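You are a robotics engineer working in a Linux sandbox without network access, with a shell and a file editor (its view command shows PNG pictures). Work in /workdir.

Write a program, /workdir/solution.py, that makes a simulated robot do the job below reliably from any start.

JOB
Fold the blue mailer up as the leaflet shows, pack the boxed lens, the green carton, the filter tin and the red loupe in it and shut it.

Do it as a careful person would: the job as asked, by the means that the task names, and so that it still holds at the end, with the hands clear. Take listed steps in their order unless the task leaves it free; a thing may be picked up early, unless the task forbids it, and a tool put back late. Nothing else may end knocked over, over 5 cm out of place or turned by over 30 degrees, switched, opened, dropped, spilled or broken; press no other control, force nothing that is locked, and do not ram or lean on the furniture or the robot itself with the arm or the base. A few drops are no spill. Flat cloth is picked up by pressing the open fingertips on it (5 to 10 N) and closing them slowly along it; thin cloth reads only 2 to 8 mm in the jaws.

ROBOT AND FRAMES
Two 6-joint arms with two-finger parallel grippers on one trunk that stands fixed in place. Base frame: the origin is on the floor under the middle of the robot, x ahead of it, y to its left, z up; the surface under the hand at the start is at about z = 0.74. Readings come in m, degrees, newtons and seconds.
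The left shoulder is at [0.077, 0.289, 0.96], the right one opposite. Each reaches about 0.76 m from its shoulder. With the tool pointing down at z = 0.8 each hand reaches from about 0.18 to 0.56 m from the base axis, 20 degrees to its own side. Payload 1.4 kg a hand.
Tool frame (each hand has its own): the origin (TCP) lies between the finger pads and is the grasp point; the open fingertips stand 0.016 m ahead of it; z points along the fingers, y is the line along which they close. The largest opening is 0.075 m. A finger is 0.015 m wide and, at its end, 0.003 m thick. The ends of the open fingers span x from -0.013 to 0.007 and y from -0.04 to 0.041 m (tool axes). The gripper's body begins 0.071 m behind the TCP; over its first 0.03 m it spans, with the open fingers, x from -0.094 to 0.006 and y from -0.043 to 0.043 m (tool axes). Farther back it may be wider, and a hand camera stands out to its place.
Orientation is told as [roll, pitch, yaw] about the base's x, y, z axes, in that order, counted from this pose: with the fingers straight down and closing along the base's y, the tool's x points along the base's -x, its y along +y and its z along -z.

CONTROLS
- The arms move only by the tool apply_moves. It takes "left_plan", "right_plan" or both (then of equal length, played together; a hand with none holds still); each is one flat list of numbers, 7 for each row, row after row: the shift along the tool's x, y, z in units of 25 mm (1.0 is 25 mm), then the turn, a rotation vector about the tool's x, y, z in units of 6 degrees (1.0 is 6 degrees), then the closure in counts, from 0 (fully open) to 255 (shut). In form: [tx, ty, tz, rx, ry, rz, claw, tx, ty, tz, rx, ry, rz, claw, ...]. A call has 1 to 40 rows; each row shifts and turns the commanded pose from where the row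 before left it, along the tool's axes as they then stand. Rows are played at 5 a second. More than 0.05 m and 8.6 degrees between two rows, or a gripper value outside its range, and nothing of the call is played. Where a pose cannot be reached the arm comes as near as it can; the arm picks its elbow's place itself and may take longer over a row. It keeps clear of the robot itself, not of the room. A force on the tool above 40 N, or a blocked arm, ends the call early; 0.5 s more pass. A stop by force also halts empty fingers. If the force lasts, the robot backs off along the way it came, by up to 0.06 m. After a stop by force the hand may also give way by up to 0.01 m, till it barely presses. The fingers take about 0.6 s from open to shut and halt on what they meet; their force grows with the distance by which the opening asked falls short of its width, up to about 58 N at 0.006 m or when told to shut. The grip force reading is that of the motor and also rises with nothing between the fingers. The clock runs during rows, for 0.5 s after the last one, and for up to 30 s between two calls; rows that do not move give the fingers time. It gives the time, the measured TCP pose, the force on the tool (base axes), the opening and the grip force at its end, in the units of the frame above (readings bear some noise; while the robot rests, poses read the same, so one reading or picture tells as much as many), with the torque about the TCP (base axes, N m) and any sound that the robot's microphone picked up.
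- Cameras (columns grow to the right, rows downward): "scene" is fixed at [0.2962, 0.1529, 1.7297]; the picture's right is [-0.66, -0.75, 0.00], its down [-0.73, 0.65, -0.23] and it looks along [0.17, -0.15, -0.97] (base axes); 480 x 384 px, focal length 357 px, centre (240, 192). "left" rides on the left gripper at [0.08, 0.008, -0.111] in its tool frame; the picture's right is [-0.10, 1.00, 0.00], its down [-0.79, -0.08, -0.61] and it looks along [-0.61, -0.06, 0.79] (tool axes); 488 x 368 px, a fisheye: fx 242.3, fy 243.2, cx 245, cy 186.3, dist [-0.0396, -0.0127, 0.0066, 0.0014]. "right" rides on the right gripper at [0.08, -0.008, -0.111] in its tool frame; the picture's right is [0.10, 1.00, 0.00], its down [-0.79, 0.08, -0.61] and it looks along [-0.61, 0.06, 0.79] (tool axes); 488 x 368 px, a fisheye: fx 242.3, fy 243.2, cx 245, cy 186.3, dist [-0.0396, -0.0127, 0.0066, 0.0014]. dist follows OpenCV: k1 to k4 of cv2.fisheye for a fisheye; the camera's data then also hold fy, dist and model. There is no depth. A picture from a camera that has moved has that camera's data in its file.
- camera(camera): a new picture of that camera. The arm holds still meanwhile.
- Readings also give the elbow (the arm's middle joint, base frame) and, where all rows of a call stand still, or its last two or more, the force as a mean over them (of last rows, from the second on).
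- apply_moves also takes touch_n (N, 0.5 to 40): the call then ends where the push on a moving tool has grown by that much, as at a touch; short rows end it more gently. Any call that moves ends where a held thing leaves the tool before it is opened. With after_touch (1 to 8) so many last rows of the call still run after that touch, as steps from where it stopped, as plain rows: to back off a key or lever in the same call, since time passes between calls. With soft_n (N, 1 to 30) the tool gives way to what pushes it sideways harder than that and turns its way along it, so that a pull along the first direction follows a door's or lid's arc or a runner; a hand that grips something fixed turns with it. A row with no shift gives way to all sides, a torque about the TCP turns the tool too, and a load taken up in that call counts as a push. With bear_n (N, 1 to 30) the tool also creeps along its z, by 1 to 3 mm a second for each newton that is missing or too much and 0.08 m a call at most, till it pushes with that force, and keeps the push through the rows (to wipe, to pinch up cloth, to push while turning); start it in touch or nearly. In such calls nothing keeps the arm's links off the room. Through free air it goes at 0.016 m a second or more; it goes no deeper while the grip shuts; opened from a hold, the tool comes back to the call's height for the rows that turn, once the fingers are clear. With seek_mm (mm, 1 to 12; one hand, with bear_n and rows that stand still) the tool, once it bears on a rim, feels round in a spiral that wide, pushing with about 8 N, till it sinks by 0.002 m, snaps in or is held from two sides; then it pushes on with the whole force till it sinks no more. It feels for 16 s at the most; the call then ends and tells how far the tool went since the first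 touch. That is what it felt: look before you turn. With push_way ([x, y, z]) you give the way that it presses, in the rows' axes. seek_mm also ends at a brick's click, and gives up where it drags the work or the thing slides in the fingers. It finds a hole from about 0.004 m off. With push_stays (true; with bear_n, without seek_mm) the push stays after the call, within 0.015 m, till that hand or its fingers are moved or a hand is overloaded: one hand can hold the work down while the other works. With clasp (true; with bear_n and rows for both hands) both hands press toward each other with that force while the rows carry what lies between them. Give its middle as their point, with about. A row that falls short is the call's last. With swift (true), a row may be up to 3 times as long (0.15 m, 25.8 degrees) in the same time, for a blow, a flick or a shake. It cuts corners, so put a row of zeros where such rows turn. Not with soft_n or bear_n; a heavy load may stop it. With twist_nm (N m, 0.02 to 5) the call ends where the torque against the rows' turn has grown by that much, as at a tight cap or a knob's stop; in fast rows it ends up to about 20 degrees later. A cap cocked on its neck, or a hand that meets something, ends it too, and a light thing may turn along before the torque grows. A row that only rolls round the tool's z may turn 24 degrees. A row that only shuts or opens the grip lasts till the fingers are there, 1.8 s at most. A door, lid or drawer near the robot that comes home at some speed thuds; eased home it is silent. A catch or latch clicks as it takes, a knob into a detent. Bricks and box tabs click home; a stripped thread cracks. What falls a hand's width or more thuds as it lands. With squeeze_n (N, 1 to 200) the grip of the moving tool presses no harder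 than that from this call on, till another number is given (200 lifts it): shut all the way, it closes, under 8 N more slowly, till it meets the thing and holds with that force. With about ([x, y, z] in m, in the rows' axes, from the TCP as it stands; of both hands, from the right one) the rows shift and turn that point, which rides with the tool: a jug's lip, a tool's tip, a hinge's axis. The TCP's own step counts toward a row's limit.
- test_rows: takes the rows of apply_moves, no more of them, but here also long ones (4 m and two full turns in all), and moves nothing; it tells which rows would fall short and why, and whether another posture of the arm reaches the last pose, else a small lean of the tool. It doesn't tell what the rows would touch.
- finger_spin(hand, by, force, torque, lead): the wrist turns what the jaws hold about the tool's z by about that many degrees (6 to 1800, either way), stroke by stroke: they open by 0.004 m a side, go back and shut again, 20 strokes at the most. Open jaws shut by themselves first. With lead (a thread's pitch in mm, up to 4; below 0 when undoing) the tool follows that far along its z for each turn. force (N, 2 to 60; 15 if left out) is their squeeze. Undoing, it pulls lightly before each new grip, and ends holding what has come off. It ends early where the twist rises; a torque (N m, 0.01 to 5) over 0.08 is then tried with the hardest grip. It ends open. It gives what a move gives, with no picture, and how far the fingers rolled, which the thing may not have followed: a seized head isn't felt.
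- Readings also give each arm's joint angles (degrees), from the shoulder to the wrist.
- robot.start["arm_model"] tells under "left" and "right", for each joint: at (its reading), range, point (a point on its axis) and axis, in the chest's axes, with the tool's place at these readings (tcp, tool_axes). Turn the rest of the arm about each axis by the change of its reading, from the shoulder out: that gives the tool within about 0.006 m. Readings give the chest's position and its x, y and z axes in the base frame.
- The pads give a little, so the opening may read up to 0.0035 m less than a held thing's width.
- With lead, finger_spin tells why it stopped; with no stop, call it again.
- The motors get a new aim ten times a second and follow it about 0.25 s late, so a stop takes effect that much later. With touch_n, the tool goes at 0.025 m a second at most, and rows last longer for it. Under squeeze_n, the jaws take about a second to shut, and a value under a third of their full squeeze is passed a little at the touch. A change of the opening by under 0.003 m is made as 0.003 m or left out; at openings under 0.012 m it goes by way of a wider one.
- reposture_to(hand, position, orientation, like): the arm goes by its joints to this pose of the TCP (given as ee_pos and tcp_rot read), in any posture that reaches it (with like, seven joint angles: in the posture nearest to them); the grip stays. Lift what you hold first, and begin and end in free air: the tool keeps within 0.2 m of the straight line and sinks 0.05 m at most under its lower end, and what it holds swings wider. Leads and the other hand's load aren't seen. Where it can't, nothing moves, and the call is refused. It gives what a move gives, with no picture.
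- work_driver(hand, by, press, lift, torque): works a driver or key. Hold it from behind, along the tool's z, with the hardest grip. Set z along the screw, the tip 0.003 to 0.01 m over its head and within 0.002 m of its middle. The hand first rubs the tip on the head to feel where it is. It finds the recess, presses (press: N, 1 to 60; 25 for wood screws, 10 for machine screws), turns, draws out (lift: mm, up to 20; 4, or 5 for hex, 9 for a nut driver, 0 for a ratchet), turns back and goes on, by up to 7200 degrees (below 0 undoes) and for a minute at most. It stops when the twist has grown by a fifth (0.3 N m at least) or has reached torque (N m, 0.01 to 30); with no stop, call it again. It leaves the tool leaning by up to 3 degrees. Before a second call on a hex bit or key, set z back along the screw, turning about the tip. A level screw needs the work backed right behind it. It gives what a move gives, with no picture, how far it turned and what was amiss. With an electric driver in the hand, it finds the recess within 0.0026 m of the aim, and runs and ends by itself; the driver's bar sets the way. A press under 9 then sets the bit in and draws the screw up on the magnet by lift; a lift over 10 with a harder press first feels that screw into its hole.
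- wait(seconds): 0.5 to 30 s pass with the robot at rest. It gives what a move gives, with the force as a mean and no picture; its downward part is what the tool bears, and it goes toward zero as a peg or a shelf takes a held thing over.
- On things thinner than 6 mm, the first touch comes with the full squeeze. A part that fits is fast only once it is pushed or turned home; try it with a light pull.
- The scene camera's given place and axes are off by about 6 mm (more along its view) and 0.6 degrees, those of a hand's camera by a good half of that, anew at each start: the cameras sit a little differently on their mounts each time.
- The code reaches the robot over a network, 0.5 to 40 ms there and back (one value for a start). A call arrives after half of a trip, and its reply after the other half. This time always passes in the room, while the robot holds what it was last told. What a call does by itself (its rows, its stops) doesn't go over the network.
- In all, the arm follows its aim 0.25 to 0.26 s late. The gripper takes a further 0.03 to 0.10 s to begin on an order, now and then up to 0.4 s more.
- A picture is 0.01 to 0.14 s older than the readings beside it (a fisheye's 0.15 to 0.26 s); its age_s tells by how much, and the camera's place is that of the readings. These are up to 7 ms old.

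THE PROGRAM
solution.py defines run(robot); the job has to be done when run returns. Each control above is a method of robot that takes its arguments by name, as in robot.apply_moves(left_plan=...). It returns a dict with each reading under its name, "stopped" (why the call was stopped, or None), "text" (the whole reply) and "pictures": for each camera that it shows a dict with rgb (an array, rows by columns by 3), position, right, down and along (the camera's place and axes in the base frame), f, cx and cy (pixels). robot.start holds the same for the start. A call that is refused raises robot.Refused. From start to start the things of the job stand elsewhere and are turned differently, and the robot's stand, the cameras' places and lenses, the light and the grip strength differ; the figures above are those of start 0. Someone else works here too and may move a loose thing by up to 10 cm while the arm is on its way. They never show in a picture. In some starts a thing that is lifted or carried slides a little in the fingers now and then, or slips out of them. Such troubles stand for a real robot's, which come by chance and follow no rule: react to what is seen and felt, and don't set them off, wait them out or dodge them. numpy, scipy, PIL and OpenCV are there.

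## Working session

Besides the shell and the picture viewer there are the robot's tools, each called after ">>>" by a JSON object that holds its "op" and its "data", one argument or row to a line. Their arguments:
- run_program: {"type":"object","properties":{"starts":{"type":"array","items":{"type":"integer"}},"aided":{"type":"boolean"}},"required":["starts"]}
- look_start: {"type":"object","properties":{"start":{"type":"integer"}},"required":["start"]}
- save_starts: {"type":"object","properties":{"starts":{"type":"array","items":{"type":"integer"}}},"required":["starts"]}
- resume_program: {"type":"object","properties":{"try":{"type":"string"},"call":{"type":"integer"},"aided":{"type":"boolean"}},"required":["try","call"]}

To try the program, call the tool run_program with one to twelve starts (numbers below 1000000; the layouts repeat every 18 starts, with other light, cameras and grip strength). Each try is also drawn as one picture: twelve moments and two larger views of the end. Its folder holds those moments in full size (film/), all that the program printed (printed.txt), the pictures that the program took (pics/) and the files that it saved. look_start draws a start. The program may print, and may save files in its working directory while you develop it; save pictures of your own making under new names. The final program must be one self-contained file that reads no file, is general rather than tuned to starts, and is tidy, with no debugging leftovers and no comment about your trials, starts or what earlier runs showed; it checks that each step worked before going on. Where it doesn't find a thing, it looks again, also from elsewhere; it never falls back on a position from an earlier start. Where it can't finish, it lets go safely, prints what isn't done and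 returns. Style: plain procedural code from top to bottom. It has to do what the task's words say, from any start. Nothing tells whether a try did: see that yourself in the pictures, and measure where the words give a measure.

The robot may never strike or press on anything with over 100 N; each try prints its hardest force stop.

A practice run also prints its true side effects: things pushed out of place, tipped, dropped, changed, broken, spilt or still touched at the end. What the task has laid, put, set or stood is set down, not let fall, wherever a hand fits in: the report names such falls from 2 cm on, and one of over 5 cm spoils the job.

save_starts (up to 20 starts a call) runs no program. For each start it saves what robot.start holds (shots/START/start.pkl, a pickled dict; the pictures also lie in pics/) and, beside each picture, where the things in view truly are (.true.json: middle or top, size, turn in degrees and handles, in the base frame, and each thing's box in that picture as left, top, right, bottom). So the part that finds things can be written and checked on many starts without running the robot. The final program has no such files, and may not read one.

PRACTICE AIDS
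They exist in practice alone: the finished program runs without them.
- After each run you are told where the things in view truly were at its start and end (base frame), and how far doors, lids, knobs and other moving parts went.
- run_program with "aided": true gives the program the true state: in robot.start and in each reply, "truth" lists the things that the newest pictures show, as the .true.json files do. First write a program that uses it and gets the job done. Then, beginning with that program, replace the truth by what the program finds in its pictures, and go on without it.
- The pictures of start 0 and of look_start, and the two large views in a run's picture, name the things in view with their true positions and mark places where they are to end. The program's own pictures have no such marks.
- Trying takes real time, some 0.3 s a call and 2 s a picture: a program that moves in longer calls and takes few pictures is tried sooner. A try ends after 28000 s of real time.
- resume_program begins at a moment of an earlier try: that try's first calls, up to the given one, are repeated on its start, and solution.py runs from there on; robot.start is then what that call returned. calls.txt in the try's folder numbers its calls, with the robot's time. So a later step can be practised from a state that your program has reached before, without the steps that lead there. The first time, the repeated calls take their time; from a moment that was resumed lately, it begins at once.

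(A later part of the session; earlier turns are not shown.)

```bash
cd /workdir && wc -l src/*.py dev/seq.py && cat dev/seq.py
```

```text
  185 src/a_arm.py
  103 src/b_blank.py
  273 src/c_move.py
  203 src/d_see.py
   59 src/d_spot.py
  115 src/e_start.py
  101 src/e_tpush.py
  348 src/f_fold.py
  112 src/g_pack.py
   40 dev/seq.py
 1539 total
exec(open('/workdir/dev/h.py').read())
def clear_table():
    for name in ITEMS:
        if abs(world.items[name][1])<0.34 or cKDTree(card_points(world.box)[:,:2]).query(world.items[name][:2])[0]<0.07:
            for _ in range(2):
                park(name);want=world.items[name];snap();true_items()
                if np.hypot(*np.subtract(want,world.items[name])[:2])<0.02: break
def S(h): return h.name[0].upper()
def away(hand): rest(hand);leave_front(other(hand))
def bear(hand):
    a=world.box['back'];hold_lid(other(hand));fold_back_ear(hand);world.box['bear'+S(hand)]=88;rest(hand);leave_lid(other(hand),a)
def fear(hand):
    hold_front(other(hand));fold_front_ear(hand);world.box['fear'+S(hand)]=88
def screase(hand):
    crease_side(hand);world.box.update({'outer'+S(hand):45,'top'+S(hand):7,'inner'+S(hand):7});away(hand)
def side(hand):
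    hold_lid(other(hand),2)
    raise_side(hand)
def lock(hand):
    world.clicks=0;roll_side(hand)
    if fingertip(hand,-1)[2]>24 and not D.dry: raise Trouble('jam')
    lock_side(hand)
    world.box.update({k+S(hand):90 for k in('outer','top','inner')});rest(hand);leave_lid(other(hand),85)
def wing(hand):
    hold_front(other(hand),15);twist_wing(hand);wrap_wing(hand)
def lidhand(): return world.hands[1 if abs(wrap(world.box['yaw']))<90 else -1]
def steps_():
    L,R=world.hands[1],world.hands[-1]
    def cal(): measure_robot();set_gauge();true_items()
    def tuck(): fold_tuck(lidhand());assume(tuck=94)
    def back(): fold_back_wall(lidhand());assume(tuck=80)
    return [('cal',cal),('clear',clear_table),('station',station_mailer),('crack',lambda:start_front_wall(other(lidhand()))),('tuck',tuck),('back',back),
      ('front',lambda:fold_front_wall(other(lidhand()))),('turn',lambda:turn_mailer(lidhand(),max(.39,world.far-.372),0)),
      *[(f.__name__+S(h),lambda f=f,h=h:f(h)) for h in(R,L) for f in(bear,fear,screase,side,lock)],('wings',fold_wings),
      *[(n.split()[1],lambda n=n:(pack(n),snap(),item_state())) for n in ITEMS],('shut',lambda:(shut_lid(R),snap(),item_state()))]
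def go(robot,keepfile=None,last=None,first=None,pre=None,cal=None):
    with session(robot,cal=cal,keepfile=keepfile) as (L,R):
        if pre: pre()
        T=steps_();tags=[t for t,_ in T];i=tags.index(first) if first else tags.index(keepfile[1])+1 if keepfile else 0
        for tag,f in T[i:tags.index(last)+1 if last else None]: step(tag,f)
```

```bash
cd /workdir && cat src/e_tpush.py
```

```text
# ---------------------------------------------------------------- sliding the flat mailer into place
# Places on the table are complex numbers here: x + iy.

FRICTION_CENTRE, FRICTION_RADIUS = 0.045j, 0.135
CORNERS = np.array([(side * x + 1j * y) / 1000 for side in (1, -1)
                    for x, y in ((70, 283), (131, 209), (218, 55), (218, -55), (135, -112), (90, -117))])


def make_pushes():
    """Pushes on the edges, in the mailer's frame: the fingertip's way, and the shift and turn that the mailer makes."""
    edges = [(0, 283, -90), (45, 283, -90), (78, 252, 180), (108, 216.5, -108), (131, 188, 180), (145, 82, 180), (195, 55, -90),
             (215, 0, 180), (195, -55, 90), (145, -82, 180), (75, -117, 90), (35, -117, 90)]
    edges += [(-x, y, 180 - inward) for x, y, inward in edges if x]
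    ways, shifts, turns = [], [], []
    for (x, y, inward), aside, length in itertools.product(edges, (-20, 0, 20), (0.015, 0.03, 0.05, 0.08, 0.12, 0.17, 0.23)):
        normal, force = np.exp(1j * np.radians([inward, inward + aside]))
        place = (x + 1j * y) / 1000
        moment = (np.conj(place - FRICTION_CENTRE) * force).imag + 1e-6
        pole = FRICTION_CENTRE + 1j * force * FRICTION_RADIUS ** 2 / moment
        spins = np.exp(1j * np.linspace(0, np.sign(moment) * length / abs(place - pole), 9))
        ways.append([place - 0.018 * normal, *(pole + (place - 0.003 * normal - pole) * spins)])
        shifts.append(pole - pole * spins[-1])
        turns.append(spins[-1])
    return np.array(ways), np.array(shifts), np.array(turns)


def off_station(place, spin):
    """How far the mailer is from lying with its lid to the left or right, in units of what is allowed."""
    x = np.clip(0.39, world.far - 0.36, world.far - 0.24)
    goals = ((x - 0.02j, np.exp(-0.18j)), (x + 0.02j, -np.exp(0.18j)))
    return np.min([np.hypot(np.abs(place - goal) / 0.018, np.angle(spin / facing) / 0.09) for goal, facing in goals], 0)


def plan_pushes():
    """First pushes of the best series that bring the mailer to its station: each is the fingertip's way."""
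    ways, shifts, turns = make_pushes()
    place, spin = np.array([world.box["x"] + 1j * world.box["y"]]), np.exp(1j * np.radians([world.box["yaw"]]))
    start, things = place + spin * ways, np.array([x + 1j * y for x, y, _ in world.items.values()])
    far = max(world.far, (place + spin * CORNERS).real.max() + 0.005)
    spent, first, found = np.zeros(1), None, []
    for _ in range(5):
        tips = place[:, None, None] + spin[:, None, None] * ways[:, ::3]
        place, spin = (place[:, None] + spin[:, None] * shifts).ravel(), np.outer(spin, turns).ravel()
        spent = (spent[:, None] + 1 + 5 * np.abs(ways[:, -1] - ways[:, 1])).ravel()
        first = np.arange(len(ways)) if first is None else np.repeat(first, len(ways))
        tips, corners = tips.reshape(len(place), -1), place[:, None] + spin[:, None] * CORNERS
        reach = np.min([np.abs(tips - 0.06 - 0.3j * side).max(1) for side in (1, -1)], 0)
        allowed = (reach < 0.56) & (tips.real.min(1) > max(world.far - 0.42, 0.2)) & (tips.real.max(1) < world.far - 0.02)
        allowed &= (corners.real.min(1) > 0.15) & (corners.real.max(1) < far)
        allowed &= (place + spin * FRICTION_CENTRE).real > world.far - 0.38
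        for thing in things:
            allowed &= np.abs(np.c_[tips, corners] - thing).min(1) > 0.05
        off = off_station(place, spin)
        best = np.argsort(np.where(allowed, spent + off, np.inf))[:min(allowed.sum(), 400)]
        place, spin, spent, first = place[best], spin[best], spent[best], first[best]
        found += zip(spent + 2 * np.maximum(off[best], 0.4), first)
    return [start[index] for index in dict.fromkeys(index for _, index in sorted(found))]


def push_along(way):
    """Move the shut fingertips along this way on the table. Tells whether an arm could do so."""
    options = []
    for hand in world.hands.values():
        around = obstacles(hand)
        bearing = np.degrees(np.angle(way.mean() - 0.06 - 0.3j * hand.side))
        for turn, pitch in itertools.product((0, 45, -45, 90, -90), (20, 30, 42)):
            marks = [mark(hand, (0, 0, z), (0, pitch, 0), force=(0, 0, -load), frame=own_frame(hand, tip.real, tip.imag, bearing + turn))
                     for tip, z, load in [(way[0], 50, 0), *((tip, 0, 2.5) for tip in way)]]
            raised = [(p + 0.03 * Z, *others) for p, *others in marks[1::3]]
            options.append((min(ease(hand, raised, around), ease(hand, marks[1::4]) - 5, 22) - abs(turn) / 20 - abs(pitch - 25) / 10, hand, marks))
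    room, hand, marks = max(options, key=lambda option: option[0])
    if room < 10:
        return False
    travel(hand, marks[0])
    glide(hand, *marks[1:], step=10)
    for _ in range(2):
        lag = (marks[-1][0] - measured_pose(hand)[0]) * [1, 1, 0]
        if np.linalg.norm(lag) > 0.003:
            glide(hand, (hand.aim[0] + lag, *marks[-1][1:]))
        log('TIP lag', np.round(lag * 1000, 1), np.round(fingertip(hand)[2], 1))
    glide(hand, shifted(hand, (0, 0, 50)), step=15)
    note(hand, 'pushed')
    rest(hand)
    return True


def station_mailer():
    for _ in range(14):
        off = off_station(world.box["x"] + 1j * world.box["y"], np.exp(1j * np.radians(world.box["yaw"])))
        log('TIP off', round(off, 1), *(round(world.box[k], 3) for k in ('x', 'y', 'yaw')))
        if off < 1:
            return
        try:
            if not any(map(push_along, plan_pushes()[:20])):
                break
        except Trouble as trouble:
            log('TIP retry', trouble)
            withdraw()
        view = look("scene")
        world.box, share = fit_mailer(view, search_mailer(view, {}), {})
    raise Trouble("the mailer does not come into place")
```

```bash
cd /workdir && cat src/f_fold.py
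```

```text
# ---------------------------------------------------------------- folding

def hold(hand, u, v, tool, push=0, load=20, z=1, aside=0):
    """Press the card down with the shut fingertips."""
    travel(hand, mark(hand, (u - aside, v, z + 30), tool))
    glide(hand, mark(hand, (u, v, z), tool), mark(hand, (u, v, z), tool, force=(-push, 0, -load)))


def let_go(hand, shift=(0, 0, 90)):
    glide(hand, shifted(hand, (0, 0, 3)))
    glide(hand, shifted(hand, shift), step=20)
    rest(hand)


def crack(hand, hinge, length, v=0):
    """Break the crease of a flap that lies flat: push on its edge with a pad and lift it by friction.

    The first lift is short. After it the edge stands higher on the pad, which gives the next one a better hold.
    """
    def pad(r, z, push=0, lift=0):
        return mark(hand, (hinge + r, v, z), (0, 0, 12), 57, 1, (-push, 0, lift))

    def raised(angle, push, lift):
        return pad(*polar(length - 2, angle), push, lift)

    travel(hand, pad(length + 9, 90))
    for top in (17, 34, 34, 34, 34):
        glide(hand, pad(length + 9, 15), step=20)
        glide(hand, pad(length + 9, 0), pad(length + 5, 0, 0, -4), *(pad(length - 2, 0, push, -4) for push in (3, 5, 8, 12)),
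              raised(7, 12, 0), raised(13, 12, 2), raised(21, 11, 3), step=4)
        lift = 3
        for _ in range(6):
            r, _, z = fingertip(hand, 1) - [hinge, 0, 0]
            angle, held = np.degrees(np.arctan2(z, r)), length - 14 < np.hypot(r, z) < length + 8 and r > 0.4 * length
            note(hand, f'top {top} lift {lift} angle {angle:.0f} {held}', 1)
            if angle > top or not held:
                break
            lift += 1
            glide(hand, raised(angle + 10, np.interp(angle, (18, 34), (11, 5)), lift * np.interp(angle, (18, 34), (1, 0.5))), step=4)
        glide(hand, pad(r + 3, z, 2), pad(length + 20, z + 5), step=8)
        if held and angle > 30:
            glide(hand, pad(length + 25, 80), step=20)
            return
    raise Trouble("a crease does not give way")


def on_arc(hand, hinge, v, stations):
    """Marks for shut fingertips that push a flap round. A station: radius, angle, the hand's roll, force."""
    marks = []
    for radius, angle, roll, force in stations:
        cos, sin = polar(1, angle)
        marks.append(mark(hand, (hinge + radius * cos, v, radius * sin + 1.5), (0, 15, roll), force=(-force * sin, 0, force * cos)))
    return marks


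def raise_flap(hand, hinge, length, v):
    """Get under a cracked flap and push it past the upright."""
    r = length - 12
    glide(hand, mark(hand, (hinge + length + 14, v, 30), (0, 15, 40)), step=20)
    glide(hand, *on_arc(hand, hinge, v, [(length + 14, 2, 40, 0)]))
    follow(hand, *on_arc(hand, hinge, v, [(length + 10, 2, 40, 0), (r + 3, 4, 40, 1), (r + 2, 20, 40, 3), (r, 45, 40, 4), (r, 68, 40, 5),
                                          (r, 88, 40, 5), (r, 106, 40, 5), (r, 122, 40, 6), (r, 138, 40, 6)]))


def leave_flap(hand, hinge, v, radius):
    """Let a flap that is pressed over come back slowly."""
    glide(hand, *on_arc(hand, hinge, v, [(radius, 130, 40, 3), (radius - 2, 110, 40, 0), (radius, 85, 40, 0), (radius + 10, 50, 40, 0)]))
    note(hand, 'left')


def fold_double(hand, hinge, length):
    """Fold a flap right over onto its neighbour, so that it then stays a little past the upright."""
    crack(hand, hinge, length)
    raise_flap(hand, hinge, length, 0)
    r = length - 16
    glide(hand, *on_arc(hand, hinge, 0, [(r, 160, 35, 8), (r, 178, 32, 9), (r, 178, 32, 14)]))
    note(hand, 'pressed')
    leave_flap(hand, hinge, 0, r)
    let_go(hand)
    let_go(other(hand), (0, 0, 40))


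def press_wall(hand, v, *stations):
    """Press down on a wall that leans in. The force is so steep that it also keeps the mailer from sliding."""
    marks = []
    for angle, load in stations:
        u, z = polar(46, angle)
        marks.append(mark(hand, (59 + u, v, z + 1.5), (0, 5, 38), force=(-0.25 * load, 0, -load)))
    glide(hand, *marks)
    note(hand, stations[-1])


def lift_by_flap(hand, hinge, length, angle):
    """Break the crease of a flat panel: take the flap that stands at its end and lift it."""
    def grip(z, gap, turn=0):
        r, z = rot(Z, turn)[:2, :2] @ [length - 4, z]
        return mark(hand, (hinge + r, 0, z), (0, 10, -0.7 * turn), gap)

    travel(hand, grip(100, 45))
    glide(hand, grip(24, 45), step=12)
    glide(hand, grip(24, 0), grip(24, 0), grip(24, 0), grip(24, 0))
    glide(hand, *(grip(24, 0, turn) for turn in np.linspace(5, angle, 5)))
    note(hand, 'lifted')
    glide(hand, grip(24, 0, angle / 2.5), step=10)
    glide(hand, *[grip(24, 45, angle / 2.5)] * 3, grip(90, 45, angle / 2.5), step=12)


def start_front_wall(hand):
    hold(other(hand), 0, 20, (0, 10, 45), push=4)
    crack(hand, 59, 58, 28)
    world.box["front"] = 25
    rest(hand)
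    let_go(other(hand), (0, 0, 40))


def fold_tuck(hand):
    hold(other(hand), -150, 0, (90, 45, 0), push=6)
    fold_double(hand, 232, 51)


def fold_back_wall(hand):
    """Fold the back wall well over. It springs back till the lid leans out of the way."""
    hold(other(hand), 28, 0, (0, 2, 52), load=18, push=2)
    lift_by_flap(hand, 59, 173, 42)
    glide(hand, mark(hand, (262, 0, 110), (0, 15, 45)), mark(hand, (262, 0, 20), (0, 15, 45)), step=20)
    glide(hand, *on_arc(hand, 59, 0, [(200, 4, 45, 0), (160, 7, 48, 0), (155, 25, 50, 1), (140, 42, 50, 1), (95, 55, 50, 2)]))
    follow(hand, *on_arc(hand, 59, 0, [(52, 70, 45, 4), (48, 90, 40, 5), (48, 106, 40, 5), (48, 120, 40, 6), (47, 132, 40, 6)]))
    leave_flap(hand, 59, 0, 46)
    world.box["back"] = 72
    let_go(hand, (150, 0, 0))
    let_go(other(hand), (60, 0, 60))


def fold_front_wall(hand):
    hold(other(hand), 22, -40, (40, 35, -20), push=4, aside=10)
    travel(hand, mark(hand, (131, 24, 60), (0, 15, 40)))
    raise_flap(hand, 59, 58, 24)
    press_wall(hand, 24, (145, 12), (155, 20), (165, 24))
    leave_flap(hand, 59, 24, 44)
    world.box.update(front=85, fearL=-35, fearR=-35)
    let_go(hand)
    let_go(other(hand), (-10, -10, 70))


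def turn_mailer(hand, x, y):
    """Take the front wall and slide the mailer to this place, with its lid away from the robot."""
    box = world.box
    first = np.array([box["x"], box["y"], wrap(box["yaw"], 90)])
    last = np.array([x, y, first[2] + wrap(-90 - box["yaw"])])

    def grip(z, gap, share=0):
        frame = own_frame(hand, *(first + (last - first) * share))
        return mark(hand, (-62, -28, z), (0, 20, 0), gap, frame=frame)

    travel(hand, grip(100, 45))
    glide(hand, grip(28, 45), step=12)
    glide(hand, *[grip(28, 0)] * 4)
    glide(hand, *(grip(32, 0, share) for share in np.linspace(0, 1, 19)), grip(28, 0, 1), step=8)
    note(hand, 'carried')
    box.update(x=x, y=y, yaw=-90)
    glide(hand, *[grip(28, 45, 1)] * 3, grip(100, 45, 1), step=12)
    rest(hand)


def hold_front(hand, load=12, push=0, lift=0):
    """Take the front wall, which sets it upright, and press the mailer down by it, or lift it by so many mm."""
    def grip(v, z, gap, force=(0, 0, 0)):
        return mark(hand, (30, v, z), (90, 38, 0), gap, force=force)

    if not hand.holds:
        travel(hand, grip(-65, 95, 45))
        glide(hand, grip(-63, 25, 45), step=12)
        glide(hand, *[grip(-59, 25, 0)] * 4)
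        world.box["front"], hand.holds = 90, "front"
    glide(hand, grip(-59, 25 + lift, 0), grip(-58, 25 + lift, 0, (-push, 0, -load)))
    note(hand, 'front')


def leave_front(hand):
    hand.holds = None
    glide(hand, shifted(hand), *[shifted(hand, gap=35)] * 3)
    glide(hand, shifted(hand, (0, -3, 75)), step=15)
    rest(hand)


def turn_ear(hand, end, stations):
    """Lead an ear round its upright crease with the shut fingertips. A station: the ear's angle, the tool's angles."""
    marks = []
    for angle, tool in stations:
        cos, sin = polar(1, angle)
        marks.append(mark(hand, (90 + 38 * cos + 5 * sin, end * (61 - 38 * sin + 5 * cos), 18), tool))
    glide(hand, marks[0])
    follow(hand, *marks[1:], most=5)
    tool = stations[-4][1]
    glide(hand, *marks[-2:-5:-1], mark(hand, (135, end * 10, 18), tool), mark(hand, (150, -10, 90), tool), step=10)
    note(hand, 'left')


def fold_back_ear(hand):
    travel(hand, mark(hand, (175, 128, 60), (3, 10, 50)))
    glide(hand, mark(hand, (140, 125, 18), (8, 8, 52)), step=12)
    turn_ear(hand, 1, [(-65, (10, 5, 54)), (-30, (10, 0, 56)), (0, (0, 0, 56)), (30, (-5, 5, 56)), (60, (-10, 10, 56)),
                       (90, (-20, 15, 56)), (120, (-25, 22, 56)), (150, (-30, 30, 54)), (173, (-25, 42, 52))])


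def fold_front_ear(hand):
    travel(hand, mark(hand, (102, -106, 80), (60, 40, -5)))
    turn_ear(hand, -1, [(-68, (60, 40, -5)), (-35, (54, 42, -5)), (0, (48, 45, 0)), (30, (42, 45, 10)), (60, (38, 42, 22)),
                        (90, (30, 35, 32)), (120, (20, 25, 40)), (150, (5, 15, 42)), (173, (0, 12, 42))])


def at_lid(hand, out, angle, gap, force=(0, 0, 0)):
    """A mark on the lid, with the back wall folded by this angle, or so many mm farther out along the fingers."""
    up, aside = polar(out, 68)
    v, z = polar(102 + up, angle)
    return mark(hand, (62 + aside, 59 + v, z), (90, 68, 0), gap, force=force)


def hold_lid(hand, push=0, load=12):
    """Take the lid from the side and hold the back wall upright: if it leans, its ear stands too high for the side wall."""
    angle = world.box["back"]
    travel(hand, at_lid(hand, 95, angle, 65))
    glide(hand, at_lid(hand, 0, angle, 65), step=12)
    glide(hand, *[at_lid(hand, 0, angle, 0)] * 4, at_lid(hand, 0, 88, 0), at_lid(hand, 0, 88, 0, (-push, 0, -load)))
    world.box["back"] = 88
    note(hand, 'lid')


def leave_lid(hand, angle):
    """Let the back wall come back to about this angle, and let go."""
    glide(hand, at_lid(hand, 0, 88, 0), *[at_lid(hand, 0, angle, 50)] * 3)
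    glide(hand, at_lid(hand, 95, angle, 50), step=12)
    world.box["back"] = angle
    rest(hand)


def at_side(hand, radius, angle, force=0, roll=42, gap=0, v=-8):
    """A mark for the inner fingertip under a side that is turned up by this angle."""
    cos, sin = polar(1, angle)
    place = (93 + radius * cos + 2 * sin, v, radius * sin + 2)
    return mark(hand, place, (0, 45 - 0.4 * roll, roll), gap, -1, (-force * sin, 0, force * cos))


def crease_side(hand):
    """Break the three creases of a side. The other hand lifts the mailer for the fingertips to get under it."""
    travel(hand, at_side(hand, 150, 20, v=-25))
    hold_front(other(hand), 0, lift=24)
    follow(hand, at_side(hand, 138, 1.5, v=-25), at_side(hand, 112, 2, v=-25), at_side(hand, 110, 8, v=-22))
    hold_front(other(hand), 20, 3)
    follow(hand, at_side(hand, 106, 16, 1, v=-18), at_side(hand, 100, 32, 2, v=-12), at_side(hand, 96, 50, 2),
           at_side(hand, 94, 70, 2), at_side(hand, 94, 88, 2), at_side(hand, 94, 98, 3), at_side(hand, 94, 106, 4), most=6)
    glide(hand, *(at_side(hand, 94, angle) for angle in (90, 60, 30)), at_side(hand, 150, 25))
    note(hand, 'creased')


def raise_side(hand):
    """Stand a creased side up with the inner fingertip, and open the hand meanwhile."""
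    travel(hand, at_side(hand, 150, 15))
    glide(hand, at_side(hand, 110, 15), at_side(hand, 84, 30, 1))
    follow(hand, at_side(hand, 73, 48, 2, 42, 10), at_side(hand, 71, 66, 2, 36, 35), at_side(hand, 71, 80, 3, 30, 55), most=4)
    glide(hand, at_side(hand, 71, 88, 3, 26, 55))
    note(hand, 'raised', -1)


def roll_side(hand):
    """Fold the narrow top of a side, then lead its inner wall down while the outer finger backs the outer wall."""
    for u, v, z, roll, gap, force in (
            (92, -6, 73, 26, 55, (-8, 0, -3)), (89, -4, 73, 26, 55, (-9, 0, -5)), (83, 0, 69, 26, 52, (-6, 0, -8)),
            (78, 0, 61, 26, 45, (-3, 0, -9)), (75, -4, 65, 26, 42, (-1, 0, -2)), (60, -10, 63, 25, 45, (-2, 0, -2)),
            (56, -12, 48, 10, 44, (-1, 0, -4)), (58, -12, 38, 0, 40, (0, 0, -5)), (62, -4, 28, 0, 36, (0, 0, -2)),
            (68, 6, 22, 0, 30, (0, 0, -1)), (76, 16, 20, 0, 22, (0, 0, 0))):
        glide(hand, mark(hand, (u, v, z), (0, 45 - 0.4 * roll, roll), gap, -1, force))
        note(hand, (u, z), -1)


def lock_side(hand):
    """Pinch the wall and ease the grip, so that its tabs find their slots. Then press on its top with the palm."""
    def palm(z, gap, load):
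        return mark(hand, (90, 20, z), (0, 46, 0), gap, force=(0, 0, -load), at=PALM)

    follow(hand, palm(20, 20, 0), most=5)
    note(hand, 'palm', 1)
    for _ in range(5):
        glide(hand, *(palm(15, gap, load) for gap, load in ((17, 0), (0, 3), (7, 3), (11, 3), (14, 3)) for _ in range(3)), step=3)
        note(hand, 'eased', 1)
        glide(hand, *(palm(15, 14, load) for load in (6, 9, 12, 15, 18, 20, 22, 22, 22, 3)))
        note(hand, 'pressed', 1)
        if world.clicks:
            break
    glide(hand, *[palm(18, 20, 0)] * 2, *[palm(22, 30, 0)] * 2)
    glide(hand, shifted(hand, (0, -24, 16)), shifted(hand, (0, -40, 50)), shifted(hand, (20, -55, 90)), step=12)


def at_wing(hand, radius, angle, z, tool, gap, finger=0, force=0, behind=0):
    """A mark on the arc of a wing, with the lid upright."""
    cos, sin = polar(1, angle)
    lean = z / np.tan(np.radians(world.box["back"]))
    place = (82 + radius * cos + behind * sin, 60 + lean - radius * sin + behind * cos, z)
    return mark(hand, place, tool, gap, finger, (-force * sin, -force * cos, 0))


def twist_wing(hand):
    """Break a wing's crease by turning the wing between the fingers."""
    def grip(radius, angle, gap):
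        return at_wing(hand, radius, angle, 120 + (radius - 22) / 2, (90 - angle, 60, 0), gap)

    travel(hand, grip(85, 0, 40))
    glide(hand, grip(22, 0, 40), step=12)
    glide(hand, *[grip(22, 0, 0)] * 4, *(grip(22, angle, 0) for angle in range(10, 61, 10)))
    note(hand, 'turned')
    glide(hand, grip(22, 30, 0), *[grip(22, 30, 25)] * 3, grip(75, 30, 25), step=10)
    world.box["wing" + hand.name[0].upper()] = 28


def by_wing(hand, radius, angle, gap, force=0):
    """A mark for the front fingertip behind a wing."""
    return at_wing(hand, radius, angle, 106, (90, 68, 0), gap, -1, force, 3)


def wrap_wing(hand):
    """Fold a wing flat onto the lid with one finger while the other backs the lid, and keep hold of both."""
    travel(hand, by_wing(hand, 75, -5, 50))
    follow(hand, *(by_wing(hand, *station) for station in (
        (34, -5, 50), (33, 40, 55, 2), (33, 75, 58, 3), (32, 100, 58, 3), (31, 125, 46, 3))), most=4)
    glide(hand, *(by_wing(hand, *station) for station in ((29, 150, 28, 3), (27, 172, 12, 2), *[(27, 176, 0)] * 4)))
    note(hand, 'wrapped')
    if read_gap(hand) < 3.5 and not D.dry:
        raise Trouble("a wing slipped off the finger")
    glide(hand, (*hand.aim, 0, wrench(-6 * Z, hand.aim[1] @ TIP)))


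def leave_wing(hand):
    glide(hand, *(by_wing(hand, *station) for station in ((27, 176, 0), (27, 150, 30), (33, 110, 58), (50, 60, 62), (90, 30, 62))))
    world.box["wing" + hand.name[0].upper()] = 92
    rest(hand)


def fold_wings():
    left, right = world.hands.values()
    hold_lid(right, load=6)
    twist_wing(left)
    wrap_wing(left)
    glide(right, at_lid(right, 0, 88, 0), *[at_lid(right, 0, 88, 40)] * 3)
    glide(right, at_lid(right, 95, 88, 40), step=12)
    twist_wing(right)
    wrap_wing(right)
    leave_wing(left)
    leave_wing(right)
```

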